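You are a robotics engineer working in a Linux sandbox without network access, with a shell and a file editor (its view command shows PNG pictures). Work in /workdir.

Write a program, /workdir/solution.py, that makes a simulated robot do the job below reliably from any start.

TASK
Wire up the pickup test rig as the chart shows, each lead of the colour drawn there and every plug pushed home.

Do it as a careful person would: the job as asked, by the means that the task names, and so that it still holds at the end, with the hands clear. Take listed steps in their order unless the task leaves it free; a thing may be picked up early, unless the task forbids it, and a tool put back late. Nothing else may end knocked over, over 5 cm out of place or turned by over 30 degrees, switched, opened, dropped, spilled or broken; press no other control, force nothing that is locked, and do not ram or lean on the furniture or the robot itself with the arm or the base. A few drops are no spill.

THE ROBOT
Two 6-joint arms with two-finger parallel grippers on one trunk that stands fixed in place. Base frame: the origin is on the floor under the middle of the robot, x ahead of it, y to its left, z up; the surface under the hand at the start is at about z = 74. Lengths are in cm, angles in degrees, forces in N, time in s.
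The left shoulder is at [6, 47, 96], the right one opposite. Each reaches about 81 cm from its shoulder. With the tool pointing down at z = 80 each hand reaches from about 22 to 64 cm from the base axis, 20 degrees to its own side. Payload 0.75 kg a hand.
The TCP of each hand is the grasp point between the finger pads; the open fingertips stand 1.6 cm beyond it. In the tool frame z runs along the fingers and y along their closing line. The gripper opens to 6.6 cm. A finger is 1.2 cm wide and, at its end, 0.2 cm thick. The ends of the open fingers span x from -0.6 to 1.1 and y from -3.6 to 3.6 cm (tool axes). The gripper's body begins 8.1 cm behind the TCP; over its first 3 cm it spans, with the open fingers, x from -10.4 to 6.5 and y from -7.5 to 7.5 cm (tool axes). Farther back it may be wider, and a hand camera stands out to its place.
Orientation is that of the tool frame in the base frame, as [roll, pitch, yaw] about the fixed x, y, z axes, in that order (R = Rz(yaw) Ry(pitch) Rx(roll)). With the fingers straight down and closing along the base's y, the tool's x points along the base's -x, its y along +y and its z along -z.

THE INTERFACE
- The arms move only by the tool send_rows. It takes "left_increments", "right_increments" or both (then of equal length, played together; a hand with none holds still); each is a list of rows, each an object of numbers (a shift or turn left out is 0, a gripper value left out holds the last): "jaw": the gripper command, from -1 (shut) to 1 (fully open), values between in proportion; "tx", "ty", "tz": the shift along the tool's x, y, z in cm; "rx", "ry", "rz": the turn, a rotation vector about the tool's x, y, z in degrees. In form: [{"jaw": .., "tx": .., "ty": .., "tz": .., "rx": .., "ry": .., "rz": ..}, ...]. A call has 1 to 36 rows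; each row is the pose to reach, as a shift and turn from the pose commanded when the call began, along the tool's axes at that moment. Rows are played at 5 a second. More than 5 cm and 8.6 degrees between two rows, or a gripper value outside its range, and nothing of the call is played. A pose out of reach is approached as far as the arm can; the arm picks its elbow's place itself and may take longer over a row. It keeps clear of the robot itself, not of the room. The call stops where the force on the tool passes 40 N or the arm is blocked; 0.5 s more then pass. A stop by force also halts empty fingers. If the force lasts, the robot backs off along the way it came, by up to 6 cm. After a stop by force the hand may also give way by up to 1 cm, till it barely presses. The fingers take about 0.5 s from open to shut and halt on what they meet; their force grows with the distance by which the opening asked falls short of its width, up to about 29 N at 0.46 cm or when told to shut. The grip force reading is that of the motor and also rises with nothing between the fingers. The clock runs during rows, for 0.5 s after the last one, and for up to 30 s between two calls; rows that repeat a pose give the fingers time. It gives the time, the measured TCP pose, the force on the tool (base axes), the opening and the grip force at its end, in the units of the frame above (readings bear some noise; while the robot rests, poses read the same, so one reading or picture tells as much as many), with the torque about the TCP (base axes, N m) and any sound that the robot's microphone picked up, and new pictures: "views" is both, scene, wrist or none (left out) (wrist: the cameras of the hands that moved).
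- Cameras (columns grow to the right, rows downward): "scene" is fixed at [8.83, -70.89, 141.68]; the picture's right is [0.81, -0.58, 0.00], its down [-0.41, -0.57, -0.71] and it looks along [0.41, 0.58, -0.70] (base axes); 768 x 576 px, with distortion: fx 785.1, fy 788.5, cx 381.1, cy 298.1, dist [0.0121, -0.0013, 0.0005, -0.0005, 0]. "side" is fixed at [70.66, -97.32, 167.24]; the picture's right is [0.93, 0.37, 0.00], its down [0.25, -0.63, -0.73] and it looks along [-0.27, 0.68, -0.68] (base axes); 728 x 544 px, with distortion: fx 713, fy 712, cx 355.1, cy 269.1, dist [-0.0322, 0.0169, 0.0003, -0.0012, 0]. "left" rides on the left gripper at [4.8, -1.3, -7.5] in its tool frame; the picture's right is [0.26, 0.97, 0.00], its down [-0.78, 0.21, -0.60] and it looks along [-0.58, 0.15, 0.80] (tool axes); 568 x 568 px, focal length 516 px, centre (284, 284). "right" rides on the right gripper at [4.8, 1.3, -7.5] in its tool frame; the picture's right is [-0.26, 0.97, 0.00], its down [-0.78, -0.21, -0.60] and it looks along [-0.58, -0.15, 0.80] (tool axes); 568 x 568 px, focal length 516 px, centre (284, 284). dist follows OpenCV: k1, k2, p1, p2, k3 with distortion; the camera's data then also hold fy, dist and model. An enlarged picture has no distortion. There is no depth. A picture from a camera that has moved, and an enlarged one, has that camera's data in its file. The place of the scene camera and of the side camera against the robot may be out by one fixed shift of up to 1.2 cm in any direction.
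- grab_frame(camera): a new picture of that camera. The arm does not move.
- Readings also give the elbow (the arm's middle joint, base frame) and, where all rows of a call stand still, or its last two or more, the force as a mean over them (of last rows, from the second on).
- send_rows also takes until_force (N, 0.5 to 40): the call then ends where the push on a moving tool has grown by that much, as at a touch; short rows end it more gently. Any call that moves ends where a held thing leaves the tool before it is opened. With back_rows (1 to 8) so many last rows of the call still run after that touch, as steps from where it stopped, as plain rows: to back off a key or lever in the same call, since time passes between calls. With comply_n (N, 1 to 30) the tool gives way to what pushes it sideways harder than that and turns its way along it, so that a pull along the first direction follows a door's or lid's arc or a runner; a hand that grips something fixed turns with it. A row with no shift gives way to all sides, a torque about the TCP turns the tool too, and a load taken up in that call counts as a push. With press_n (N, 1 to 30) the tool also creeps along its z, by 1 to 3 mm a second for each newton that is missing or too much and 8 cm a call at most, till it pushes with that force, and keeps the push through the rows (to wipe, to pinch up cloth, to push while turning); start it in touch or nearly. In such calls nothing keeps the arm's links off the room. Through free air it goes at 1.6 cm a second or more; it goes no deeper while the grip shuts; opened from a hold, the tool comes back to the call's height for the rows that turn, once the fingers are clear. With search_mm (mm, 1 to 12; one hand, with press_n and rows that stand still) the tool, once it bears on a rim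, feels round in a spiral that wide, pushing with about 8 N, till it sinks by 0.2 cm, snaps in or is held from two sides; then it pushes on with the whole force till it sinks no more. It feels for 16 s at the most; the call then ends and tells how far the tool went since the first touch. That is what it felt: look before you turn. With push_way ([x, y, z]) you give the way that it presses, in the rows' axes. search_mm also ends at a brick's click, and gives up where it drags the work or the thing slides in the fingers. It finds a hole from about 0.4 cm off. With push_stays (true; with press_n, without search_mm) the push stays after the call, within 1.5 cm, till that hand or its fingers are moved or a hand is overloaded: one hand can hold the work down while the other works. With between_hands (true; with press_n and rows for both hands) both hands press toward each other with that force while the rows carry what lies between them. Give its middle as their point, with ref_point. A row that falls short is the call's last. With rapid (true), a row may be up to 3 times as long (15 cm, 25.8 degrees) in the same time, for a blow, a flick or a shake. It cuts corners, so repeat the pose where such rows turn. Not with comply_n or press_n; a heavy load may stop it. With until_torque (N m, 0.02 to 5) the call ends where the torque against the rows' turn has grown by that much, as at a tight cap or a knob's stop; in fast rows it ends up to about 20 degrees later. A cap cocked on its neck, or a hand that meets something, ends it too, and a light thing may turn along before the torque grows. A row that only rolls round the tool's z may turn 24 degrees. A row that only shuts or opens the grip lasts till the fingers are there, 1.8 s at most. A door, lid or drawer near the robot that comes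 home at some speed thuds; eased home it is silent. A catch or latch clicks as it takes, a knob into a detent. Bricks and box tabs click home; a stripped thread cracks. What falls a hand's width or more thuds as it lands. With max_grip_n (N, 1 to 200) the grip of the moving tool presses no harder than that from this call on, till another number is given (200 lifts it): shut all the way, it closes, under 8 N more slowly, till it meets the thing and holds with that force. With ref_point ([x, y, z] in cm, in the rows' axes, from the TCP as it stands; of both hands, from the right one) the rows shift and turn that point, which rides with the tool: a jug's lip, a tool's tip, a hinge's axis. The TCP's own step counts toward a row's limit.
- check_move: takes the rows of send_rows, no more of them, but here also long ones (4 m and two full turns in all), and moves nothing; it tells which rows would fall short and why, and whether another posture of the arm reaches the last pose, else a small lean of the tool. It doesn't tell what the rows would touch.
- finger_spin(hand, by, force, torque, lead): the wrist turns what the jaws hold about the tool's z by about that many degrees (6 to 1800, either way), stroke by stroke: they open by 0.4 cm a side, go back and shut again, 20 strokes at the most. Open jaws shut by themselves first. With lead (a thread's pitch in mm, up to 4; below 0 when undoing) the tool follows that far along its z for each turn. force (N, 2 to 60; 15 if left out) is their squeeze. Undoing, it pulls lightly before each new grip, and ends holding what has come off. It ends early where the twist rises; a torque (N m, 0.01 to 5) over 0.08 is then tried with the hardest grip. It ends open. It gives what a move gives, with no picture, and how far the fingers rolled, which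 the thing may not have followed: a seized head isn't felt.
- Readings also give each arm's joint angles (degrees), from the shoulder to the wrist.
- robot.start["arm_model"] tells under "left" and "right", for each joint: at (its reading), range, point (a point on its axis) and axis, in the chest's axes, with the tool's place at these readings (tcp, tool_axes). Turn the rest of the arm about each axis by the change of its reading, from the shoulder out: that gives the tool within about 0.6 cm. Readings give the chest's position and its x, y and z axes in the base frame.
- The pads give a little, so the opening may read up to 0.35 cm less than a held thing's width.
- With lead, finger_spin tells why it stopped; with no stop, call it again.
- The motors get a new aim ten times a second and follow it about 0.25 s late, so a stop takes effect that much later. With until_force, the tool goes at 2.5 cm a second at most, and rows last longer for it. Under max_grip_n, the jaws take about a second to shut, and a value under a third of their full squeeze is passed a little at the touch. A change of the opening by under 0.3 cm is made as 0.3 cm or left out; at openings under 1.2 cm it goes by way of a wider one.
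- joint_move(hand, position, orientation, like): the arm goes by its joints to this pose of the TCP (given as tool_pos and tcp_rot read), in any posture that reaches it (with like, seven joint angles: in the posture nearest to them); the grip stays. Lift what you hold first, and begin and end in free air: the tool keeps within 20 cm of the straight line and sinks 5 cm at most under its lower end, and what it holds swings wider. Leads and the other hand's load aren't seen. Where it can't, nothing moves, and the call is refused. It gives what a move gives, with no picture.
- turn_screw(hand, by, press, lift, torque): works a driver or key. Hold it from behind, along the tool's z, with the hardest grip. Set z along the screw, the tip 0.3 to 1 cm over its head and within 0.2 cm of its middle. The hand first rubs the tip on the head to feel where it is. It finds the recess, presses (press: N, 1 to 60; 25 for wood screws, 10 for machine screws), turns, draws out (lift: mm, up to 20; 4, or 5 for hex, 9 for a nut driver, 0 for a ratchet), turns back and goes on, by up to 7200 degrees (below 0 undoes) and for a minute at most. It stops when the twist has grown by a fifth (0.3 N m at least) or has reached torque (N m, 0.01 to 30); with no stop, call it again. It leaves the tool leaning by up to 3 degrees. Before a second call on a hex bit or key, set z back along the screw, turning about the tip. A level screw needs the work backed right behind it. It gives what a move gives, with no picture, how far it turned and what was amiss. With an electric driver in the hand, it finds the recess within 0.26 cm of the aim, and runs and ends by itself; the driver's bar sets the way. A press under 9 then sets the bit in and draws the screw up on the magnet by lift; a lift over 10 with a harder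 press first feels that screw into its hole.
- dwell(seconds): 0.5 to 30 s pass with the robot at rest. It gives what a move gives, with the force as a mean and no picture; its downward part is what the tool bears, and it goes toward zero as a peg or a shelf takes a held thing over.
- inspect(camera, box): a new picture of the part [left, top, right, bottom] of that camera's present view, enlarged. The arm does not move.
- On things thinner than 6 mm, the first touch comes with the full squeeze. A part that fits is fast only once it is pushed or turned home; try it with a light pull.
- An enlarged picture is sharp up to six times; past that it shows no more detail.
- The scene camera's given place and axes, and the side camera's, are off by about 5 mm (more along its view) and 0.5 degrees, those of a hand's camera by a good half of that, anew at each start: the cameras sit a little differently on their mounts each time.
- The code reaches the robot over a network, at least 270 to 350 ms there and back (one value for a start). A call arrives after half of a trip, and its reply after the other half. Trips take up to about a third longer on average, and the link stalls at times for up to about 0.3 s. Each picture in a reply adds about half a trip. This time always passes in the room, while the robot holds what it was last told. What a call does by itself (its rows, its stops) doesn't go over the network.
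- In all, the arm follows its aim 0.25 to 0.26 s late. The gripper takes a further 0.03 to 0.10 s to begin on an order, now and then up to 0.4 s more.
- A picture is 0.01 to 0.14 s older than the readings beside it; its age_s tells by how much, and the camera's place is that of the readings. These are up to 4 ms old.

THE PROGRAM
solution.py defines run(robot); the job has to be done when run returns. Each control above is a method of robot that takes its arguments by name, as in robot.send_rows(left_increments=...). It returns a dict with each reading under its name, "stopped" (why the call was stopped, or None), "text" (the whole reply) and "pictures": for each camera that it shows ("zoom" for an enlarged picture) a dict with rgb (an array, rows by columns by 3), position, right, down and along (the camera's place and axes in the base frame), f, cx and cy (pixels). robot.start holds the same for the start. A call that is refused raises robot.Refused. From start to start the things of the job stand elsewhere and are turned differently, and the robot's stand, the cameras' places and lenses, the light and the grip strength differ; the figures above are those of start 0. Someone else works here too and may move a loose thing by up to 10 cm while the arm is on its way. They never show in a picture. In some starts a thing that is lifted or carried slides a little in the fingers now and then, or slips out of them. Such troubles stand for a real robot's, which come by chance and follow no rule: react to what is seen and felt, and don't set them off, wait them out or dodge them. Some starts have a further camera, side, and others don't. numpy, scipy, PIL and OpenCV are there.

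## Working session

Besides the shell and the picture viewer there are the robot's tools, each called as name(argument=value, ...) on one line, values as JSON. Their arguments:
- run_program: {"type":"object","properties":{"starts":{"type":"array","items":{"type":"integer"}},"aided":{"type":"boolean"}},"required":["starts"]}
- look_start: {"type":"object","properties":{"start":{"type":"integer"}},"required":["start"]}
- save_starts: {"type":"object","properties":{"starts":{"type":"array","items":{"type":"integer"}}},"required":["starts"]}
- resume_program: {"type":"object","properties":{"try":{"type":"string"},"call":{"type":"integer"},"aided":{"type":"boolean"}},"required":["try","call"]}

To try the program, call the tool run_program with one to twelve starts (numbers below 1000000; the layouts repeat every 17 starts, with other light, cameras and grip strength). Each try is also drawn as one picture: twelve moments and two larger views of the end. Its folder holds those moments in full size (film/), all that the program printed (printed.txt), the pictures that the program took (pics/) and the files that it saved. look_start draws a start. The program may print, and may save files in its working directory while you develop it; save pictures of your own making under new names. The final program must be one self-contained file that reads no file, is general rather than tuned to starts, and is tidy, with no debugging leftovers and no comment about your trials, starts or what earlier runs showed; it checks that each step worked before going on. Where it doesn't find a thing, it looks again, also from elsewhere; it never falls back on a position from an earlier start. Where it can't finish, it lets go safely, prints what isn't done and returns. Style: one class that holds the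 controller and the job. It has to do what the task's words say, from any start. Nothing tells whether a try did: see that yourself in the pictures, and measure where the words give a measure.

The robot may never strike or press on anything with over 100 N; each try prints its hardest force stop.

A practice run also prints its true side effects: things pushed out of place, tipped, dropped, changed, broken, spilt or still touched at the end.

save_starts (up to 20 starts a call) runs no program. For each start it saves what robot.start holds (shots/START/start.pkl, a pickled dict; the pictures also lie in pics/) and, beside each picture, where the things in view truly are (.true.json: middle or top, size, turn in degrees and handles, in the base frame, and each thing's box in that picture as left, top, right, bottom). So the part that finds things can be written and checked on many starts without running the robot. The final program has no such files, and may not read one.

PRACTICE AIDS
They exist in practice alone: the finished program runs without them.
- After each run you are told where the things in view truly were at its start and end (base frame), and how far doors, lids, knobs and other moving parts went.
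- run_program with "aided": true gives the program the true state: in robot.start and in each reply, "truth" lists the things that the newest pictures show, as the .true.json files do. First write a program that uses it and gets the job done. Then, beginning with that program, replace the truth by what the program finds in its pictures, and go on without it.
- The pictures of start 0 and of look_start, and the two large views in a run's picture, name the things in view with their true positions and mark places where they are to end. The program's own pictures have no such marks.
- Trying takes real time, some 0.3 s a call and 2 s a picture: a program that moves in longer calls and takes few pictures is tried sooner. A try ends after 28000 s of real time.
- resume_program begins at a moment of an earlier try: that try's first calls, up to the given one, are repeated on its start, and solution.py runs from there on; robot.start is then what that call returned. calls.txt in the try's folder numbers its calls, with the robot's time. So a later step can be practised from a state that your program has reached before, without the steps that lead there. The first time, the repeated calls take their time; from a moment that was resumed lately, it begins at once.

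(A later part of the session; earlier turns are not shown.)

```bash
cd /workdir/src; cat b_vision.py
```

```text
# ---------------------------------------------------------------- pictures

def make_view(picture):
    U, _, V = np.linalg.svd(np.array([picture['right'], picture['down'], picture['along']]).T)
    view = SimpleNamespace(rgb=picture['rgb'], T=pose(U @ V, picture['position']),
                           f=np.array([picture['f'], picture.get('fy', picture['f'])], float),
                           c=np.array([picture['cx'], picture['cy']], float) - .5)
    if 'dist' in picture:
        K = np.array([[view.f[0], 0, view.c[0]], [0, view.f[1], view.c[1]], [0, 0, 1]])
        view.rgb = cv2.undistort(view.rgb, K, np.array(picture['dist'], float))
    return view


def project(view, points, T=None):
    T = view.T if T is None else T
    d = (np.asarray(points, float) - T[:3, 3]) @ T[:3, :3]
    return d[..., :2] / np.maximum(d[..., 2:], 1e-3) * view.f + view.c


def ray(view, uv):
    return unit(np.concatenate([(uv - view.c) / view.f, np.ones(uv.shape[:-1] + (1,))], -1) @ view.T[:3, :3].T)


def hit(view, uv, z):
    """Where the rays through these pixels meet the height z."""
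    d = ray(view, uv)
    return view.T[:3, 3] + d * (z - view.T[2, 3]) / d[..., 2:]


def scale(view, points):
    """Pixels for a cm at about the distance of these points."""
    return view.f[0] / np.median(length(points - view.T[:3, 3]))


def sample(image, uv):
    """The image's values at a table of pixels; zero outside it."""
    parts = np.array_split(uv.astype(np.float32), len(uv) // 30000 + 1)
    return np.dstack([np.concatenate([cv2.remap(np.ascontiguousarray(image[..., k:k + 4]), p, None, cv2.INTER_LINEAR)
                                      for p in parts]) for k in range(0, image.shape[2], 4)])


def top_view(view, centre, half, z, res):
    """The picture laid out flat at height z, res pixels to a cm; where it is valid; and each pixel's place."""
    spans = [c - h + np.arange(int(2 * h * res) + 1) / res for c, h in zip(centre, half)]
    places = np.stack(np.meshgrid(*spans, [z], indexing='ij'), -1)[:, :, 0]
    uv = project(view, places).astype(np.float32)
    valid = ((uv > 0) & (uv < np.array(view.rgb.shape[1::-1]) - 1)).all(-1)
    flat = cv2.remap(view.rgb, uv, None, cv2.INTER_LINEAR, borderMode=cv2.BORDER_REPLICATE)
    return flat.astype(np.float32), valid, places


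def ring_mean(image, inner, outer, res):
    n = int(outer * res + 1)
    r = np.hypot(*np.mgrid[-n:n + 1, -n:n + 1])
    kernel = np.clip(outer * res - r + .5, 0, 1) * (np.clip(r - inner * res + .5, 0, 1) if inner else 1)
    return cv2.filter2D(image.astype(np.float32), -1, kernel / kernel.sum())


def rough_rig(view):
    """The rig's middle, from the green, purple and orange boxes in its front row."""
    flat, valid, places = top_view(view, (45, 0), (35, 35), TOP, 4)
    r, g, b = np.moveaxis(cv2.GaussianBlur(flat, (0, 0), 1) + 4, 2, 0)
    boxes = {11: (g > 1.2 * r) & (g > 1.1 * b), 0: (b > 1.35 * g) & (r > 1.08 * g), -11: (r > 1.45 * g) & (g > 1.7 * b)}
    score = sum(np.roll(cv2.blur((mask & valid).astype(np.float32), (33, 25)), -4 * y, 1) for y, mask in boxes.items())
    return places.reshape(-1, 3)[cv2.GaussianBlur(score, (0, 0), 3).argmax(), :2] + [10.8, 0]


def empty_sockets(view, rig, res=16):
    """Dark holes in bright rings on top of the rig: column, row and clearness of each."""
    flat, valid, places = top_view(view, rig, (19, 22), TOP, res)
    grey = flat.min(2)
    ring, hole = ring_mean(grey, .38, .6, res), ring_mean(grey, 0, .2, res)
    uneven = np.sqrt(np.maximum(ring_mean(grey * grey, .38, .6, res) - ring * ring, 0))
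    tint = ring_mean(flat.max(2) - grey, .38, .6, res)
    score = (ring - hole) / (uneven + .06 * ring + .15 * tint + 2) * (ring_mean(valid, .38, .6, res) > .99)
    r, found = int(.42 * res), []
    disc = np.hypot(*np.mgrid[-r:r + 1, -r:r + 1]) <= r
    for i, j in np.argwhere(((score == maximum_filter(score, res)) & (score > 1.6))[r:-r, r:-r]) + r:
        patch, depth = np.s_[i - r:i + r + 1, j - r:j + r + 1], ring[i, j] - hole[i, j]
        weight = np.clip(ring[i, j] - .25 * depth - grey[patch], 0, .5 * depth) * disc
        found.append([*project(view, np.tensordot(weight, places[patch]) / weight.sum()), score[i, j]])
    return np.reshape(found, (-1, 3))


def match_sockets(view, sockets, spots, most_turn, slack=1.0):
    """Pairs sockets with spots by turning the camera; gives the indices of both."""
    distance = length(sockets - view.T[:3, 3])
    wanted, seen = unit(sockets - view.T[:3, 3]), ray(view, spots[:, :2])
    pairs = np.argwhere(wanted @ seen.T > np.cos(np.radians(most_turn)))
    best, match = 0, np.zeros((2, 0), int)
    for k, (i, j) in enumerate(pairs):
        for m, n in pairs[:k]:
            if i == m or j == n or abs(length(wanted[i] - wanted[m]) / length(seen[j] - seen[n]) - 1) > .1:
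                continue
            U, _, V = np.linalg.svd(wanted[[i, m]].T @ seen[[j, n]])
            R = U @ np.diag([1, 1, np.linalg.det(U @ V)]) @ V
            angle = np.degrees(np.arccos(np.clip((np.trace(R) - 1) / 2, -1, 1)))
            miss = length(wanted[:, None] - seen @ R.T) * distance[:, None]
            good = np.nonzero(miss.min(1) < slack)[0]
            nearest = miss.argmin(1)[good]
            score = (1 - .4 * miss[good, nearest] / slack) @ np.minimum(spots[nearest, 2], 4) - .1 * angle
            if angle < most_turn and score > best:
                best, match = score, (good, nearest)
    return match


def hole_pixel(view, socket, spread=.5, res=40):
    """Where the socket's hole is seen at close range; where it is expected, if it is hidden."""
    flat, valid, places = top_view(view, socket, (2, 2), socket[2], res)
    grey = cv2.GaussianBlur(np.log(flat.min(2) + 4), (0, 0), 2.5)
    ring = [np.roll(grey, np.round(19 * heading(a)[:2]).astype(int), (0, 1)) for a in range(0, 360, 30)]
    off = length(project(view, places) - project(view, socket)) / scale(view, socket)
    rough = (np.sort(ring, 0)[2:8].mean(0) - ring_mean(grey, 0, .19, res)) * valid * np.exp(-.5 * (off / spread) ** 2)
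    near = length(places - places.reshape(-1, 3)[rough.argmax()]) < .25
    fine = (ring_mean(grey, .36, .56, res) - ring_mean(grey, 0, .2, res)) * valid * near
    return project(view, places.reshape(-1, 3)[fine.argmax()] if fine.max() > .5 else socket)


def log_colour(view, blur):
    return np.log(cv2.GaussianBlur(view.rgb.astype(np.float32), (0, 0), blur) + 4)


def wood_colour(views):
    """The table's log colour, against which a camera's colours are judged."""
    L = np.log(np.reshape([view.rgb for view in views], (-1, 3)) + 4.)
    red, blue = L[:, 0] - L[:, 1], L[:, 2] - L[:, 1]
    wood = (red > .02) & (red < .35) & (blue < -.12) & (blue > -.75) & (L[:, 1] > np.log(85))
    return np.median(L[wood], 0) if wood.sum() > 50 else np.log([175., 150, 105])


def ramp(x, start, end):
    return np.clip((x - start) / (end - start), 0, 1)


def paint(L, colour):
    """How much log colours, less that of the wood, look like a lead's colour, from 0 to 1."""
    light, red, blue = L[..., 1], L[..., 0] - L[..., 1], L[..., 2] - L[..., 1]
    if colour == 'red':
        return ramp(red, .25, .6) * ramp(blue, -.45, -.18)
    if colour == 'yellow':
        return ramp(blue, -.2, -.5) * ramp(abs(red), .36, .24)
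    if colour == 'green':
        return ramp(red, -.3, -.6) * ramp(blue, .55, .3)
    if colour == 'blue':
        return ramp(blue, .47, .66) * ramp(red, -.24, -.42)
    neutral = ramp(abs(red + .15), .4, .25) * ramp(blue, .85, .65)
    return ramp(light, -.2, -.5) * neutral * np.maximum(ramp(blue, .12, .25), ramp(light, -1, -1.4))


def layers(view, colour, blur, gloss=0, past_fingers=True):
    """For each pixel: three log colours, its paint with highlights up to gloss wide filled in, and whether it
    shows the room rather than a finger."""
    L = log_colour(view, blur) - view.wood
    shown = np.ones(L.shape[:2], np.uint8)
    if past_fingers:
        for finger in np.split(moved(view.tool, finger_points(view.width)), 2):
            cv2.fillConvexPoly(shown, cv2.convexHull(project(view, finger).astype(np.int32)), 0)
    painted = cv2.morphologyEx((paint(L, colour) * shown).astype(np.float32), cv2.MORPH_CLOSE,
                               cv2.getStructuringElement(cv2.MORPH_ELLIPSE, (int(gloss) | 1,) * 2))
    return np.dstack([L, painted, shown]).astype(np.float32)


def fingertip_shift(views):
    """Where the open fingertips are seen, from where the camera's place would put them (tool axes)."""
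    view, image = views[0], np.median([log_colour(view, .8) for view in views], 0)
    T, points, outward = inverse(view.tool) @ view.T, [], []
    for side in (-1, 1):
        corners = np.array([(-.2, 0, 1.6), (.8, 0, 1.6), (.8, .12, 1.6), (1, .85, .6)]) + ACROSS * view.width / 2
        corners[:, 1] *= side
        uv = project(view, corners, T)
        for i in (0, 2):
            normal = unit((uv[i + 1] - uv[i])[::-1] * [1, -1])
            points += list(between(corners[i:i + 2], np.linspace(.08, .92, 8), (0, 1)))
            outward += [normal * np.sign(normal @ (uv[i] - uv.mean(0)))] * 8
    shift = np.zeros(3)
    for half, step, band in (((.7, .5, .9), .06, 4), ((.22,) * 3, .03, 1.3), ((.075,) * 3, .01, 1.3)):
        shifts = grid(shift, half, step)
        uv, out = project(view, shifts[:, None] + points, T), band * np.array(outward)
        edge = (sample(image, uv + out) - sample(image, uv - out)).mean(2).clip(0)
        shift = shifts[np.log((edge / (edge + .5)).reshape(len(shifts), 4, -1).mean(2) + .05).mean(1).argmax()]
    return shift


# ---------------------------------------------------------------- plugs and cords
# A plug's pose is the middle of its body and its axis, which points toward the pin.

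INSIDE = np.array([*product((-1, -.35, .35, 1), (-.4, 0, .4)), (-1.6, 0), (-2, 0), (-2.5, 0)]).T
FLAT = np.eye(3)[:2]
FLAT_AXES = np.array([heading(a) for a in range(0, 360, 15)])


def directions(spacing):
    """Unit vectors all round, about this many degrees apart."""
    return np.array([lean(azimuth, tilt)[:, 2] for tilt in np.arange(spacing / 2, 180, spacing) for azimuth
                     in np.linspace(0, 360, int(360 / spacing * np.sin(np.radians(tilt))), endpoint=False)])


ALL_AXES, DIRECTIONS = np.array([axis for axis in directions(20) if slant_of(axis) < 140]), directions(7)


def outline(colour, close):
    """Points on a plug's outline, as columns: along, across, the radius of the rim that the point lies on,
    the way out (along, across), and the part of the outline that it belongs to."""
    pin, r, rows = PIN[colour], .275 if colour == 'red' else .175, []
    end = BODY + pin
    for s in (-1, 1):
        rows += [(BODY + pin * f, s * r, 0, 0, s, 4) for f in (.35, .55, .75)]
        if close:
            rows += [(a, s * .62, 0, 0, s, 0) for a in np.linspace(-1.1, 1.1, 6)]
            rows += [(BODY + .04, s * b, .6, 1, 0, 1) for b in (.06, .24, .34)]
            rows += [(-BODY, s * b, .64, -1, 0, 2) for b in (.44, .5)]
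            rows += [(a, s * b, 0, 0, s, 3) for a, b in ((-1.6, .36), (-1.9, .325), (-2.2, .29))]
            rows += [(end, s * r * .2, r * .5, 1, 0, 5), (end - .08, s * r * .7, 0, .45, s * .9, 5)]
        else:
            rows += [(a, s * .63, 0, 0, s, s > 0) for a in np.linspace(-1.1, 1.1, 6)]
            rows += [(BODY, s * b, .66, 1, 0, 2) for b in (.36, .48)] + [(-BODY, s * .48, .66, -1, 0, 3)]
            rows += [(a, s * b, 0, 0, s, 3) for a, b in ((-1.7, .34), (-2.1, .29))]
            rows += [(end, s * r * .3, r * .6, 1, 0, 4)]
    return np.array(rows).T


def plug_pixels(view, T, middles, axes, shape, band):
    """For plugs at these poses: the pixels just inside the outline, those just outside it, and some on the body."""
    along, across, rim, out_along, out_across, _ = shape
    eye = T[:3, 3] - middles
    side = unit(np.cross(axes, eye))
    frame = np.stack([axes, side, np.cross(side, axes)], 1)
    facing = np.sign((eye * axes).sum(1)[:, None] - along)
    bulge = -out_along * facing * np.sqrt(np.maximum(rim ** 2 - across ** 2, 0))

    def pixels(*place):
        return project(view, middles[:, None] + np.stack(np.broadcast_arrays(*place), -1) @ frame, T)

    return (pixels(along - band * out_along, across - band * out_across, bulge),
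            pixels(along + band * out_along, across + band * out_across, bulge), pixels(*INSIDE, 0))


def likeness(views, images, colour, middles, axes, band):
    """How well plugs at these poses fit the pictures, from 0 to 1."""
    shape = outline(colour, False)
    parts = np.eye(5)[shape[5].astype(int)]
    fill = fill_count = edge = edge_count = 0
    for view, image in zip(views, images):
        inner, outer, body = (sample(image, uv) for uv in plug_pixels(view, view.T, middles, axes, shape, band))
        fill, fill_count = fill + (body[..., 3] * body[..., 4]).sum(1), fill_count + body[..., 4].sum(1)
        shown, step = inner[..., 4] * outer[..., 4], length((inner - outer)[..., :3])
        edge, edge_count = edge + (shown * step / (step + .3)) @ parts, edge_count + shown @ parts
    return fill / (fill_count + 1) * np.exp(np.log((edge + .1) / (edge_count + .5)).mean(1))


def polish(score, middle, axis, moves, size, halvings):
    """Pattern search for the best pose; a move is a shift and a change of the axis."""
    steps = np.array(list(product((0, -1, 1), repeat=len(moves)))) @ moves
    for _ in range(40):
        middles, axes = middle + size * steps[:, :3], unit(axis + size * steps[:, 3:])
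        scores = score(middles, axes)
        best = scores.argmax()
        middle, axis = middles[best], axes[best]
        if best == 0:
            size, halvings = size / 2, halvings - 1
            if not halvings:
                break
    return SimpleNamespace(middle=middle, axis=axis, score=scores[best])


def find_plugs(views, colour, points, axes, least, shifts=np.eye(3)):
    """The plugs of a colour near these points and axes, best first. A plug may leave its point by these shifts only;
    one that can't rise lies flat."""
    scales = [scale(view, points) for view in views]
    images = [layers(view, colour, max(.05 * s, .7), .8 * s) for view, s in zip(views, scales)]
    looks = np.array([sample(cv2.GaussianBlur(image[..., 3:], (0, 0), .2 * s), project(view, points)[:, None])[:, 0]
                      for view, image, s in zip(views, images, scales)])
    shown = looks[..., 1] > .9
    points = points[((looks[..., 0] * shown).sum(0) > .6 * shown.sum(0)) & (shown.sum(0) > (len(shifts) == 3))]
    if not len(points):
        return []
    scores = np.array([likeness(views, images, colour, points, np.tile(axis, (len(points), 1)), .22) for axis in axes])
    best, found = scores.max(0), []
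    for _ in range(8):
        k = best.argmax()
        if best[k] < .7 * least:
            break
        axis = axes[scores[:, k].argmax()]
        turns = square_to(axis) if np.any(shifts @ UP) else np.cross(UP, axis)[None]
        moves = np.block([[shifts, 0 * shifts], [0 * turns, .6 * turns]])
        plug = polish(lambda *poses: likeness(views, images, colour, *poses, .1), points[k], axis, moves, .12, 4)
        best[(length(points - plug.middle) < 1.1) | (length(points - points[k]) < .8)] = 0
        if plug.score > least and all(length(plug.middle - other.middle) > .9 for other in found):
            found.append(plug)
    return sorted(found, key=lambda plug: -plug.score)


def held_plug(views, colour, guess):
    """The pose, in the tool frame, of the plug between the fingers. Only edges that stay put in all views count."""
    view, shape = views[0], outline(colour, True)
    T, askew = inverse(view.tool) @ view.T, np.cross(ACROSS, guess.axis)
    images = [layers(other, colour, 1.1, 35, False)[..., :4] for other in views]
    part = shape[5].astype(int)
    parts, band = np.eye(6)[part] / np.bincount(part), np.array([.08, .05, .14, .07, .04, .045])[part]
    along_pin = (BODY + PIN[colour] - np.arange(.07, .6, .075))[:, None]

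    def score(middles, axes):
        inner, outer, body = plug_pixels(view, T, middles, axes, shape, band)
        pin = project(view, middles[:, None] + along_pin * axes[:, None], T)
        step = np.exp(np.mean([np.log(.03 + length((sample(i, inner) - sample(i, outer))[..., :3])) for i in images], 0))
        fill = np.mean([sample(i, body)[..., 3].mean(1) for i in images], 0)
        broken = np.mean([length(np.diff(sample(i, pin)[..., :3], axis=1)).max(1) for i in images], 0)
        odd = .5 * np.minimum(broken, .6) + .02 * np.log1p((axes @ askew / .07) ** 2) + .02 * (axes[:, 1] / .03) ** 2
        return np.sqrt(fill) * np.exp(np.log((step / (step + .4)) @ parts).mean(1) - odd)

    middles = guess.middle + grid((0, 0, 0), (1.21, .21, 0), .06) @ [guess.axis, ACROSS, askew]
    axes = [turn(ACROSS * angle) @ guess.axis for angle in range(-30, 31, 3)]
    scores = np.array([score(middles, np.tile(axis, (len(middles), 1))) for axis in axes])
    fits = []
    for k in np.argsort(-scores.max(1))[:3]:
        shifts, turns = np.array([axes[k], ACROSS]), np.array([np.cross(ACROSS, axes[k]) * .8, ACROSS * .3])
        moves = np.block([[shifts, 0 * shifts], [0 * turns, turns]])
        fits.append(polish(score, middles[scores[k].argmax()], axes[k], moves, .03, 3))
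    return max(fits, key=lambda fit: fit.score)


def plug_shift(before, after, plug):
    """By how many pixels the rear end of a held plug has moved up or down between two views."""
    place = tuple(project(before, moved(before.tool, plug.middle - plug.axis * BODY)))
    template, window = (cv2.getRectSubPix(log_colour(view, 1), size, place)
                        for view, size in ((before, (44, 28)), (after, (64, 88))))
    return abs(cv2.matchTemplate(window, template, cv2.TM_CCOEFF_NORMED).max(1).argmax() - 30)


def cord_likeness(view, image, lines, halves):
    """How clearly a cord runs along each line of points, with its edges within one of these distances."""
    side = unit(np.cross(lines[:, -1:] - lines[:, :1], lines - view.T[:3, 3]))
    middle = sample(image, project(view, lines))
    step = np.max([np.min([length((sample(image, project(view, lines + side * half * way)) - middle)[..., :3])
                           for way in (-1, 1)], 0) for half in halves], 0)
    return (middle[..., 3] * step / (step + .3)).mean(1)


def follow_cord(views, colour, plug, stride=1.3):
    """Points on the cord, a stride apart, from the sleeve of a hanging plug on."""
    images = [layers(view, colour, .8, 5) for view in views]
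    paths, scores = plug.middle - plug.axis * np.array([[[2.6 - stride], [2.6]]]), np.zeros(1)
    for _ in range(5):
        straight = unit(paths[:, -1] - paths[:, -2]) @ DIRECTIONS.T
        old, new = np.nonzero(straight > .6)
        lines = paths[old, -1:] + DIRECTIONS[new, None] * np.linspace(.25, 1, 4)[:, None] * stride
        fit = np.prod([cord_likeness(view, image, lines, [.33]) + .2 for view, image in zip(views, images)], 0)
        scores = scores[old] + np.log(fit) + 1.5 * straight[old, new] + .3 * DIRECTIONS[new, 2]
        best = np.argsort(-scores)[:40]
        paths, scores = np.concatenate([paths[old[best]], lines[best, -1:]], 1), scores[best]
    return paths[0, 1:]


def cord_in_fingers(view, colour):
    """How clearly a cord or a plug's sleeve of this colour runs out of the shut fingers on the camera's side."""
    lines = moved(view.tool, [[(x, y + slope * (x - .6), z + .35 * x) for x in np.linspace(1.4, 2.8, 10)] for y, z, slope
                              in product(np.arange(-.3, .31, .1), (-.5, .3, 1.1), np.arange(-.6, .61, .05))])
    return cord_likeness(view, layers(view, colour, 1.5, 0, False), lines, (.36, .55, .85)).max()
```

```bash
cd /workdir/src; sed -n 1,480p c_class.py
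```

```text
# ---------------------------------------------------------------- the controller and the job

class Wiring:
    """Drives both arms and does the job. A step that did not work raises RuntimeError."""

    def __init__(self, robot):
        self.robot, self.reading = robot, {}
        # An arm's grasp is 'plug', 'cord' or None; its plug is the pose of the nearest plug in the tool frame.
        self.arms = {hand: SimpleNamespace(bias=np.zeros(6), way=np.zeros(6), errors=np.zeros(18), tips=np.zeros(3),
                                           sightings=[], wood=None, grasp=None, plug=None) for hand in SIDE}
        self.read(robot.start)
        for hand, arm in self.arms.items():
            arm.command = arm.q + sag(hand, arm.q)
            arm.mounts = [inverse(forward(hand, arm.q)) @ make_view(robot.start['pictures'][hand]).T]
        self.rig = self.lead = None
        self.holes = {}  # sockets with a plug in them, and where their holes were felt
        self.home = set()  # those whose plug has snapped in
        self.lanes = {}  # for each hand, the x at which it last took a lead off the table
        self.snapped = False

    # ------------------------------------------------------------ readings

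    def call(self, control, **arguments):
        reply = getattr(self.robot, control)(**arguments)
        for sound in re.findall(r'\b(?:snap|pop)\b', reply['text']):
            self.snapped = sound == 'snap'
        if 'time' in reply:
            self.read(reply)
        return reply

    def read(self, reply):
        """Keeps the readings. The joint angles are made finer by the tool's pose."""
        self.reading = reply
        weights = np.repeat([100, 30], 3)
        for hand, arm in self.arms.items():
            q = np.delete(reply[hand + '_joint angles'], 2)
            R = Rotation.from_euler('xyz', reply[hand + '_tcp_rot'], degrees=True).as_matrix()
            miss = twist(forward(hand, q), pose(R, reply[hand + '_tool_pos']))
            arm.q = q + np.linalg.lstsq(np.r_[jacobian(hand, q) * weights[:, None], 30 * np.eye(6)],
                                        np.r_[miss * weights, np.zeros(6)], rcond=None)[0]
            arm.width, arm.squeeze = reply[hand + '_gripper_width'], reply[hand + '_grip_force']

    def tool(self, hand, q=None):
        """The true pose of the tool, now or in another posture."""
        arm = self.arms[hand]
        return stand(arm.errors) @ forward(hand, (arm.q if q is None else q) + arm.errors[:6]) @ pose(p=arm.tips)

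    def at(self, hand, point=GRASP):
        return moved(self.tool(hand), point)

    def look(self, hand, reply=None):
        """What a hand's camera sees, with the true poses of the camera and the tool."""
        arm = self.arms[hand]
        view = make_view((reply or self.call('grab_frame', camera=hand))['pictures'][hand])
        view.q, view.mount = arm.q, inverse(forward(hand, arm.q)) @ view.T
        view.width, view.wood = arm.width, arm.wood
        arm.mounts.append(view.mount)
        view.T = true_camera(hand, view, arm.errors)
        view.tool = view.T @ inverse(np.median(arm.mounts, 0) @ offset(arm.errors[6:12])) @ pose(p=arm.tips)
        self.keep(view, hand)  #dev
        return view

    def check(self, hand):
        """Makes sure that the hand has the plug or the cord that it took."""
        arm, grasp = self.arms[hand], self.arms[hand].grasp
        if grasp == 'plug' and .8 < arm.width < 1.5 and arm.squeeze > 8:
            return
        if grasp == 'cord' and arm.width < .8 and cord_in_fingers(self.look(hand), self.lead.colour) > .45:
            return
        arm.grasp = None
        raise RuntimeError(f'the {hand} hand does not have the {grasp}')

    # ------------------------------------------------------------ planning

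    def socket(self, name):
        return np.r_[self.rig + SOCKETS[name], TOP]

    def sockets(self):
        return np.array([self.socket(name) for name in SOCKETS])

    def clearance(self, points):
        """How far points stay from the rig, its plugs and the chart. The table may be touched."""
        (x, y), z = (points[:, :2] - self.rig).T, points[:, 2]
        boxes = BOXES + [(*SOCKETS[name], .7, .7, TOP + 4) for name in self.holes]
        gaps = [np.max([abs(x - bx) - dx, abs(y - by) - dy, z - top], 0) for bx, by, dx, dy, top in boxes]
        chart = np.max([(16 + (z - TABLE) / 2 - x) * .9, abs(y) - 21, z - 102], 0)
        return np.min(gaps + [chart, z - TABLE + 1])

    def solve(self, hand, R, p, point=GRASP, near=None, reach=59.8, gap=.5):
        """The posture that brings a point of the tool to p, or None."""
        arm = self.arms[hand]
        qs, stretch = postures(hand, inverse(stand(arm.errors)) @ pose(R, p - R @ (point + arm.tips)))
        qs = [q for q in qs - arm.errors[:6] if 15 < stretch < reach and (q > LOWEST).all() and (q < HIGHEST).all()]
        near = arm.q if near is None else near
        q = min(qs, key=lambda q: abs(q - near) @ [0, 0, 0, 1, 1, .5], default=None)
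        return q if qs and platform_gap(hand, q) > gap else None

    def place(self, hand, q, p, point, elbow=24):
        """Posture q with its three big joints turned so that a point of the tool is at p, or as near to it as the
        least bend of the elbow allows."""
        q = q.copy()
        for _ in range(8):
            miss = p - moved(self.tool(hand, q), point)
            if length(miss) < .002:
                break
            J = jacobian(hand, q, point)[:3, :3]
            q[:3] += np.linalg.solve(J.T @ J + 1e-4 * np.eye(3), J.T @ miss).clip(-12, 12)
            q[2] = max(q[2], elbow)
        return q

    def within_reach(self, hand, R, p, point=GRASP):
        """p, drawn toward the shoulder till the hand reaches it."""
        while self.solve(hand, R, p, point, reach=59) is None and length((p - SHOULDER[hand]) * LEVEL) > 50:
            p = p - unit((p - SHOULDER[hand]) * LEVEL) / 2
        return p

    def route(self, hand, goal, point=GRASP, via=(), turned_at=1):
        """Postures up to the goal: a point of the tool goes straight from via to via while the wrist turns evenly."""
        start = q = self.arms[hand].q
        corners = np.array([self.at(hand, point), *via, moved(self.tool(hand, goal), point)])
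        marks = np.r_[0, np.cumsum(length(np.diff(corners, axis=0)) + 1e-6)]
        count = int(max(marks[-1] / 1.5, abs(goal - start)[3:].max() / 4 / turned_at, 1))
        path = []
        for part in np.arange(1, count) / count:
            wrist = (start + (goal - start) * min(part / turned_at, 1))[3:]
            q = self.place(hand, np.r_[q[:3], wrist], between(corners, part * marks[-1], marks), point)
            path.append(q)
        return path + [goal]

    def path(self, hand, R, p, point=GRASP, via=(), near=None, turned_at=1):
        goal = self.solve(hand, R, p, point, near)
        if goal is None:
            raise RuntimeError(f'the {hand} hand does not reach that far')
        return self.route(hand, goal, point, via, turned_at)

    # ------------------------------------------------------------ moving

    def play(self, commands, width=None, hold=1, **options):
        """Sends each hand's joint commands as rows."""
        commands = {hand: [*path] + [path[-1]] * hold for hand, path in commands.items()}
        jaw = {} if width is None else {'jaw': 2 * width / OPEN - 1}
        for start in range(0, len(next(iter(commands.values()))), 36):
            parts = {hand: path[start:start + 36] for hand, path in commands.items()}
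            reply = self.call('send_rows', **options, **{
                hand + '_increments': [{**row(hand, self.arms[hand].command, q), **jaw} for q in part]
                for hand, part in parts.items()})
            cut = reply['stopped'] or 'out of reach' in reply['text']
            for hand, part in parts.items():
                self.arms[hand].command = self.arms[hand].q if cut else part[-1]
            if reply['stopped']:
                raise RuntimeError(reply['stopped'])
            if cut:
                break
        return reply

    def steer(self, hand, commands):
        """Plays commands one to a row, with more rows where a step is too long."""
        rows = []
        for a, b in zip([self.arms[hand].command, *commands], commands):
            rows += list(np.linspace(a, b, int(rows_needed(hand, [a, b], 3.5)[0]) + 2)[1:])
        self.play({hand: rows})

    def travel(self, paths, width=None, pace=3.5, hold=1, **options):
        """Takes the hands along their postures. Commands lead by the sag and the friction; the rest is learned."""
        commands, moving = {}, {}
        for hand, path in paths.items():
            arm = self.arms[hand]
            last, led = arm.q, []
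            for q in path:
                moves = abs(q - last) > [.02, .03, .03, .25, .15, .25]
                arm.way, last = np.where(moves, np.sign(q - last), arm.way), np.where(moves, q, last)
                led.append(q + sag(hand, q) + arm.way * FRICTION + arm.bias)
            moving[hand] = last != arm.q
            commands[hand] = np.where(moving[hand], [arm.command, *led], arm.command)
        reply = self.play(paced(commands, pace), width, hold, **options)
        for hand, path in paths.items():
            arm = self.arms[hand]
            if abs(arm.q - path[-1]).max() < 6 and 'out of reach' not in reply['text']:
                rest = arm.command - arm.q - sag(hand, arm.q) - arm.way * FRICTION
                arm.bias = np.where(moving[hand], rest.clip(-1, 1), arm.bias)
        return reply

    def goto(self, hand, R, p, point=GRASP, via=(), near=None, turned_at=1, **options):
        return self.travel({hand: self.path(hand, R, p, point, via, near, turned_at)}, **options)

    def swing_to(self, hand, goal, **options):
        """Goes by the joints, high above the table."""
        q = self.arms[hand].q
        return self.travel({hand: np.linspace(q, goal, int(abs(goal - q).max() / 4) + 2)[1:]}, **options)

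    def shift(self, hand, step, **options):
        goal = self.place(hand, self.arms[hand].q, self.at(hand) + step, GRASP, 32)
        self.travel({hand: self.route(hand, goal)}, **options)

    def settle(self, hand, p, point, tolerance, tries=2):
        for _ in range(tries):
            if length(p - self.at(hand, point)) > tolerance:
                self.travel({hand: [self.place(hand, self.arms[hand].q, p, point)]})

    def grip(self, hand, width):
        self.play({hand: [self.arms[hand].command]}, width, 2)
        return self.arms[hand].width

    def bear(self, hand, q, point=GRASP, force=0 * UP):
        """Takes posture q and pushes there with this force."""
        arm = self.arms[hand]
        arm.way = np.sign(q - arm.q) * (abs(q - arm.q) > .1)
        command = q + sag(hand, q) + arm.bias + arm.way * FRICTION + strain(hand, q, point, force)
        self.steer(hand, np.linspace(arm.command, command, 4)[1:])

    def ease(self, hand):
        self.bear(hand, self.arms[hand].q)

    def park(self, hand):
        goal = self.solve(hand, lean(0, 0), np.array([36, 62 * SIDE[hand], 104]), near=NEUTRAL)
        for _ in range(3):
            self.swing_to(hand, goal, pace=4.5)
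            if abs(self.arms[hand].q - goal).max() < 10:
                return
        raise RuntimeError(f'the {hand} arm does not get out of the way')

    def let_go(self, hand):
        """Opens, and draws the fingers back the way they point."""
        self.arms[hand].grasp = None
        self.grip(hand, 3)
        back = -self.tool(hand)[:3, 2]
        self.shift(hand, back * 6)
        self.shift(hand, back * LEVEL * 8 + UP * np.clip(106 - self.at(hand)[2], 0, 20))

    def withdraw(self, hand):
        if abs(self.at(hand)[1]) < 55 or self.at(hand)[2] < 100:
            self.let_go(hand)
            self.park(hand)

    def make_way(self, hand, p):
        """Takes the other hand away if it is near the place where this one is to work."""
        if (self.at(OTHER[hand]) - p)[1] * SIDE[hand] > -27:
            self.withdraw(OTHER[hand])

    # ------------------------------------------------------------ getting to know the rig and the arms

    def rig_in(self, view):
        """The rig's middle as this view has it, or None."""
        rough = rough_rig(view)
        spots, sockets = empty_sockets(view, rough), np.array([(*rough + p, TOP) for p in SOCKETS.values()])
        known, seen = match_sockets(view, sockets, spots, 3)
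        say('rig', rough, len(known))  #dev
        return rough + (hit(view, spots[seen, :2], TOP) - sockets[known]).mean(0)[:2] if len(known) > 4 else None

    def find_rig(self):
        """Finds the rig roughly: in the fixed cameras, or else in those of the hands."""
        cameras = [name for name in ('scene', 'side') if name in self.robot.start['pictures']]
        places = [self.rig_in(make_view(self.call('grab_frame', camera=name)['pictures'][name])) for name in cameras]
        for hand, x in product(SIDE, (42, 35)):
            if all(place is None for place in places):
                view = self.view_of(hand, np.array([x, 4 * SIDE[hand], TOP]), 42, 0, STEEP)
                places.append(view and self.rig_in(view))
                self.park(hand)
        places = [place for place in places if place is not None]
        if not places:
            raise RuntimeError('the rig is not to be seen')
        self.rig = np.mean(places, 0)

    def view_of(self, hand, aim, distance, swivel, tilts):
        """Looks at the aim, with the first of these tilts that the arm reaches."""
        mount = self.arms[hand].mounts[0]
        for tilt in tilts:
            R = lean(azimuth_of(aim - SHOULDER[hand]) + swivel * SIDE[hand], tilt)
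            q = self.solve(hand, R, aim, moved(mount, UP * distance), NEUTRAL, 58.5)
            if q is not None:
                return self.look(hand, self.swing_to(hand, q, width=OPEN, hold=2, views='wrist'))
        return None

    def fit_errors(self, hand):
        """Fits the errors of the joints, of the camera's mount and of the arm's stand to the sockets seen so far."""
        arm, sockets = self.arms[hand], self.sockets()

        def misses(errors):
            pixels = np.concatenate([project(view, sockets[known], true_camera(hand, view, errors)) - spots
                                     for view, known, spots in arm.sightings]).ravel()
            return np.r_[np.sign(pixels) * np.sqrt(8 * np.log1p(pixels ** 2 / 2)), errors / LIKELY_ERRORS]

        arm.errors = least_squares(misses, arm.errors, method='lm').x

    def calibrate(self, hand):
        """Looks at the empty sockets from many sides, and at the hand's own fingertips."""
        arm, middle, views = self.arms[hand], np.r_[self.rig, TOP], []
        nearer = unit((SHOULDER[hand] - middle) * LEVEL)
        for swivel, tilt in ((0, 0), (-50, -12), (-100, -28), (0, 18), (50, -12), (100, -28), (25, 8), (-25, 8)):
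            view = next(filter(None, (self.view_of(hand, middle + nearer * back, 27, swivel, [tilt])
                                      for back in range(2, 15, 3))), None)
            if view:
                views.append(view)
                spots = empty_sockets(view, self.rig)
                known, seen = match_sockets(view, self.sockets(), spots, 14 if not arm.sightings else 9 if len(arm.sightings) < 3 else 4)
                say('  learn', hand, view.n, len(known))  #dev
                if len(known) > 3:
                    arm.sightings.append((view, known, spots[seen, :2]))
                    self.fit_errors(hand)
            if len(arm.sightings) == 6:
                break
        if len(arm.sightings) < 4:
            raise RuntimeError(f'the {hand} camera does not find the sockets')
        beside = np.r_[self.rig + (0, 27 * SIDE[hand]), TABLE]
        views = [self.view_of(hand, beside + (dx, 0, 0), 34, 0, STEEP) for dx in (-6, 6)] + views
        arm.wood, arm.tips = wood_colour(views[:2]), fingertip_shift(views)
        say('tips', hand, arm.tips, 'errors', arm.errors)  #dev

    def prepare(self):
        for hand, arm in self.arms.items():
            self.park(hand)
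            T = forward(hand, arm.command)
            self.call('joint_move', hand=hand, position=T[:3, 3].tolist(), like=np.insert(arm.command, 2, 0).tolist(),
                      orientation=Rotation.from_matrix(T[:3, :3]).as_euler('xyz', degrees=True).tolist())
        self.find_rig()
        for hand in SIDE:
            self.calibrate(hand)
            self.park(hand)
        shift = np.mean([arm.errors[15:17] for arm in self.arms.values()], 0)
        self.rig -= shift
        for arm in self.arms.values():
            arm.errors[15:17] -= shift
        say('rig', self.rig, shift)  #dev

    # ------------------------------------------------------------ picking a lead up

    def search_table(self, hand, out):
        """The plugs of the lead's colour that lie on the table on this hand's side."""
        aims = [np.r_[self.rig + (dx, out * SIDE[hand]), TABLE] for dx in (-13, 0, 13)]
        self.make_way(hand, aims[1])
        views = list(filter(None, (self.view_of(hand, aim, 34, 0, STEEP) for aim in aims)))
        points = grid(np.r_[self.rig + (2, 33 * SIDE[hand]), TABLE + .6], (29, 15, 0), .3)
        say('  table views', [v.n for v in views])  #dev
        return find_plugs(views, self.lead.colour, points[points[:, 0] > 19.5], FLAT_AXES, .5, FLAT) if views else []

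    def views_of_rig(self):
        """Both hands in turn look down on the rig."""
        views = []
        for hand in SIDE:
            self.withdraw(OTHER[hand])
            aims = [np.r_[self.rig + (dx, dy * SIDE[hand]), TOP] for dx, dy in ((-9, 10), (9, 10), (7, -3), (-7, -3))]
            views += filter(None, (self.view_of(hand, aim, 34, 0, STEEP) for aim in aims))
            self.park(hand)
        say('  rig views', [v.n for v in views])  #dev
        return views

    def search_rig(self):
        """The loose plugs of the lead's colour on the rig or beside it, however they lie."""
        points = grid(np.r_[self.rig, TABLE + 5], (24, 22, 4.4), .4)
        points = points[points[:, 0] > 22]
        if self.lead.colour == 'black':
            x, y = (points[:, :2] - self.rig).T
            points = points[(abs(x - 13.5) > 1.8) | (abs(y) > 15.5)]  # the pickups' bars are black too
        for hole in self.holes.values():
            points = points[length((points - hole) * [1, 1, .3]) > 1.2]
        return find_plugs(self.views_of_rig(), self.lead.colour, points, ALL_AXES, .42)

    def hold_for(self, hand, plug):
        """The best way for a hand to come down on a lying plug: its cost and the tool's orientation. The hand may
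        come askew, since the shutting fingers turn the plug. A hold that is no good for plugging in costs more."""
        ways = []
        for skew, roll, tilt in product(range(-35, 36, 5), range(0, 360, 5), range(TILT, 131, 20)):
            along = turn(UP * skew) @ plug.axis
            closing = turn(along * roll) @ unit(np.cross(along, UP) + 1e-6)
            if abs(closing[2]) < .4:
                detour = 0 if tilt == TILT and hand == self.lead.worker else 6 + tilt / 30
                ways.append((abs(skew) / 10 + abs(closing[2]) * 16 + detour, grasp_frame(along, closing, tilt)))
        for cost, R in sorted(ways, key=lambda way: way[0]):
            T = pose(R, plug.middle - R @ TABLE_GRASP)
            if (all(self.solve(hand, R, plug.middle + UP * z, TABLE_GRASP, reach=59.3) is not None for z in (0, 6))
                    and self.clearance(moved(T, HAND)) > .8
                    and self.clearance(moved(T, finger_points(2.2)) + UP * .65) > 0):
                return cost, R
        return np.inf, None

    def opening_for(self, view, plug, closing):
        """How wide to open, and how far to go aside, so that the fingers take this plug but no neighbour."""
        faces = dict.fromkeys((-1, 1), 1.7 if self.clearance(plug.middle[None]) > 1.5 else 1.2)
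        points = grid(plug.middle, (4, 4, 0), .25)
        for other in [other for colour in PIN for other in find_plugs([view], colour, points, FLAT_AXES, .45, FLAT)]:
            gap = (other.middle - plug.middle) @ closing
            if abs(gap) > .8 and abs((other.middle - plug.middle) @ plug.axis) < 2.5:
                faces[np.sign(gap)] = min(faces[np.sign(gap)], max(.6, abs(gap) / 2 - .1))
        return faces[1] + faces[-1], closing * (faces[1] - faces[-1]) / 2

    def shut(self, hand, grasp, plug):
        """Takes a plug or its cord, and keeps where the plug is in the tool frame."""
        arm, tool = self.arms[hand], self.tool(hand)
        middle, axis = moved(inverse(tool), plug.middle), plug.axis @ tool[:3, :3]
        self.grip(hand, 0)
        if grasp == 'plug':
            middle, axis = middle * [1, 0, 1], unit(axis * [1, 0, 1])
            self.lead.askew = abs(tilt_of(axis) - TILT) > 13
        arm.grasp, arm.plug = grasp, SimpleNamespace(middle=middle, axis=axis)

    def pick(self, hand, plug):
        """Looks at a lying plug from close by, comes down till the fingertips bear lightly, and lifts it."""
        width, aside, toward_camera = 3.4, 0, unit(self.arms[hand].mounts[0][:3, 3] * [1, 0, 1])
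        for lift in (6, 2.5):
            R = self.hold_for(hand, plug)[1]
            if R is None:
                raise RuntimeError('the plug lies out of reach')
            way = dict(via=[plug.middle + UP * 16], near=NEUTRAL, turned_at=.7) if lift == 6 else {}
            p = self.within_reach(hand, R, plug.middle + aside + unit(UP + R @ toward_camera) * lift, TABLE_GRASP)
            view = self.look(hand, self.goto(hand, R, p, TABLE_GRASP, **way, width=width, hold=2, views='wrist'))
            axes = [turn(UP * angle) @ plug.axis for angle in range(-45, 46, 15)]
            found = find_plugs([view], self.lead.colour, grid(plug.middle, (1.7, 1.7, 0), .2), axes, .4, FLAT)
            say('  pick view', view.n, [(p.middle - plug.middle, round(p.score, 2)) for p in found])  #dev
            if not found:
                raise RuntimeError('the plug is no longer there')
            plug = max(found, key=lambda other: other.score - .2 * length(other.middle - plug.middle))
            if lift == 6:
                width, aside = self.opening_for(view, plug, unit(R[:, 1] * LEVEL))
        aim = plug.middle - plug.axis * .1 + aside
        self.settle(hand, aim + UP, TABLE_GRASP, .1)
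        self.settle(hand, aim, TABLE_GRASP, .15, 1)
        self.bear(hand, self.place(hand, self.arms[hand].q, aim - UP * .3, TABLE_GRASP), TABLE_GRASP, -3 * UP)
        self.shut(hand, 'plug', plug)
        self.ease(hand)
        say('  closed', self.arms[hand].width, 'opening', width, 'at', self.at(hand, TABLE_GRASP) - aim, 'tilt', tilt_of(self.arms[hand].plug.axis))  #dev
        self.shift(hand, UP * max(TOP + 9 - aim[2], 3), pace=2.5)
        self.check(hand)

    def options(self, plugs):
        """The ways to pick the lead up, with their costs. Plugs that lie alone and have not been tried are best."""
        for plug, hand in product(plugs, SIDE):
            crowd = sum(2 * max(0, 2.6 - length(plug.middle - other.middle)) for other in plugs if other is not plug)
            tries = sum(length(plug.middle - p) < 1.2 for p in self.lead.tried)
            cost = self.hold_for(hand, plug)[0] + crowd + 4 * tries - 15 * plug.score
            if cost < np.inf:
                yield SimpleNamespace(cost=cost, tries=tries, hand=hand, plug=plug)

    def fetch(self):
        """Looks for the lead, first where it is likeliest to be, and picks it up."""
        lead, options = self.lead, []
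        searches = [partial(self.search_table, hand, out) for hand in (lead.side, OTHER[lead.side]) for out in (27, 38)]
        searches.insert(0 if lead.carried else 2, self.search_rig)
        for search in searches:
            plugs = search()
            say('  found', [(p.middle, p.axis, round(p.score, 2)) for p in plugs])  #dev
            options += self.options(plugs)
            if any(not option.tries and option.plug.score > .56 for option in options):
                break
        if not options:
            raise RuntimeError('no loose plug is within reach')
        best = min(options, key=lambda option: option.cost)
        say('  option', round(best.cost, 1), best.plug.middle, best.hand)  #dev
        lead.tried.append(best.plug.middle)
        if len(lead.tried) == 1:
            self.lanes[best.hand] = best.plug.middle[0]
        self.make_way(best.hand, best.plug.middle)
        self.pick(best.hand, best.plug)

    # ------------------------------------------------------------ from hand to hand

    def plugs_in_air(self, hand, aim, spread, ceiling):
        """Looks from two sides for plugs that hang within about spread of the aim."""
        views = []
        for azimuth in (-42 * SIDE[hand], -78 * SIDE[hand]):
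            R = lean(azimuth, TILT)
            p = self.within_reach(hand, R, aim - heading(azimuth) * (4 + 1.35 * spread))
            views.append(self.look(hand, self.goto(hand, R, p, width=OPEN, hold=3, views='wrist')))
        points = grid(aim, (spread + 1, spread + 1, spread), .3)
        axes = [-UP] + [axis for axis in ALL_AXES if 20 < slant_of(axis) < 100]
        plugs = find_plugs(views, self.lead.colour, points[(points[:, 2] > TOP + 3) & (points[:, 2] < ceiling)], axes, .45)
        for plug in plugs:
            plug.views = views
        say('  hanging', [v.n for v in views], [(p.middle - aim, p.axis, round(p.score, 2)) for p in plugs])  #dev
        return plugs

    def hanging_plug(self, hand, guess, spread, ceiling):
        """Finds the plug that hangs near the guess, in ever wider searches. An odd find gets a closer look."""
        for more in (0, 3, 6):
            plugs = self.plugs_in_air(hand, guess + UP * more, spread + more, ceiling)
            if plugs and spread + more > 3 and (more or hand == self.lead.worker or slant_of(plugs[0].axis) > 15):
                plugs = self.plugs_in_air(hand, plugs[0].middle, 3, ceiling)
            if plugs:
                return plugs[0]
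        raise RuntimeError('no plug hangs there')
```

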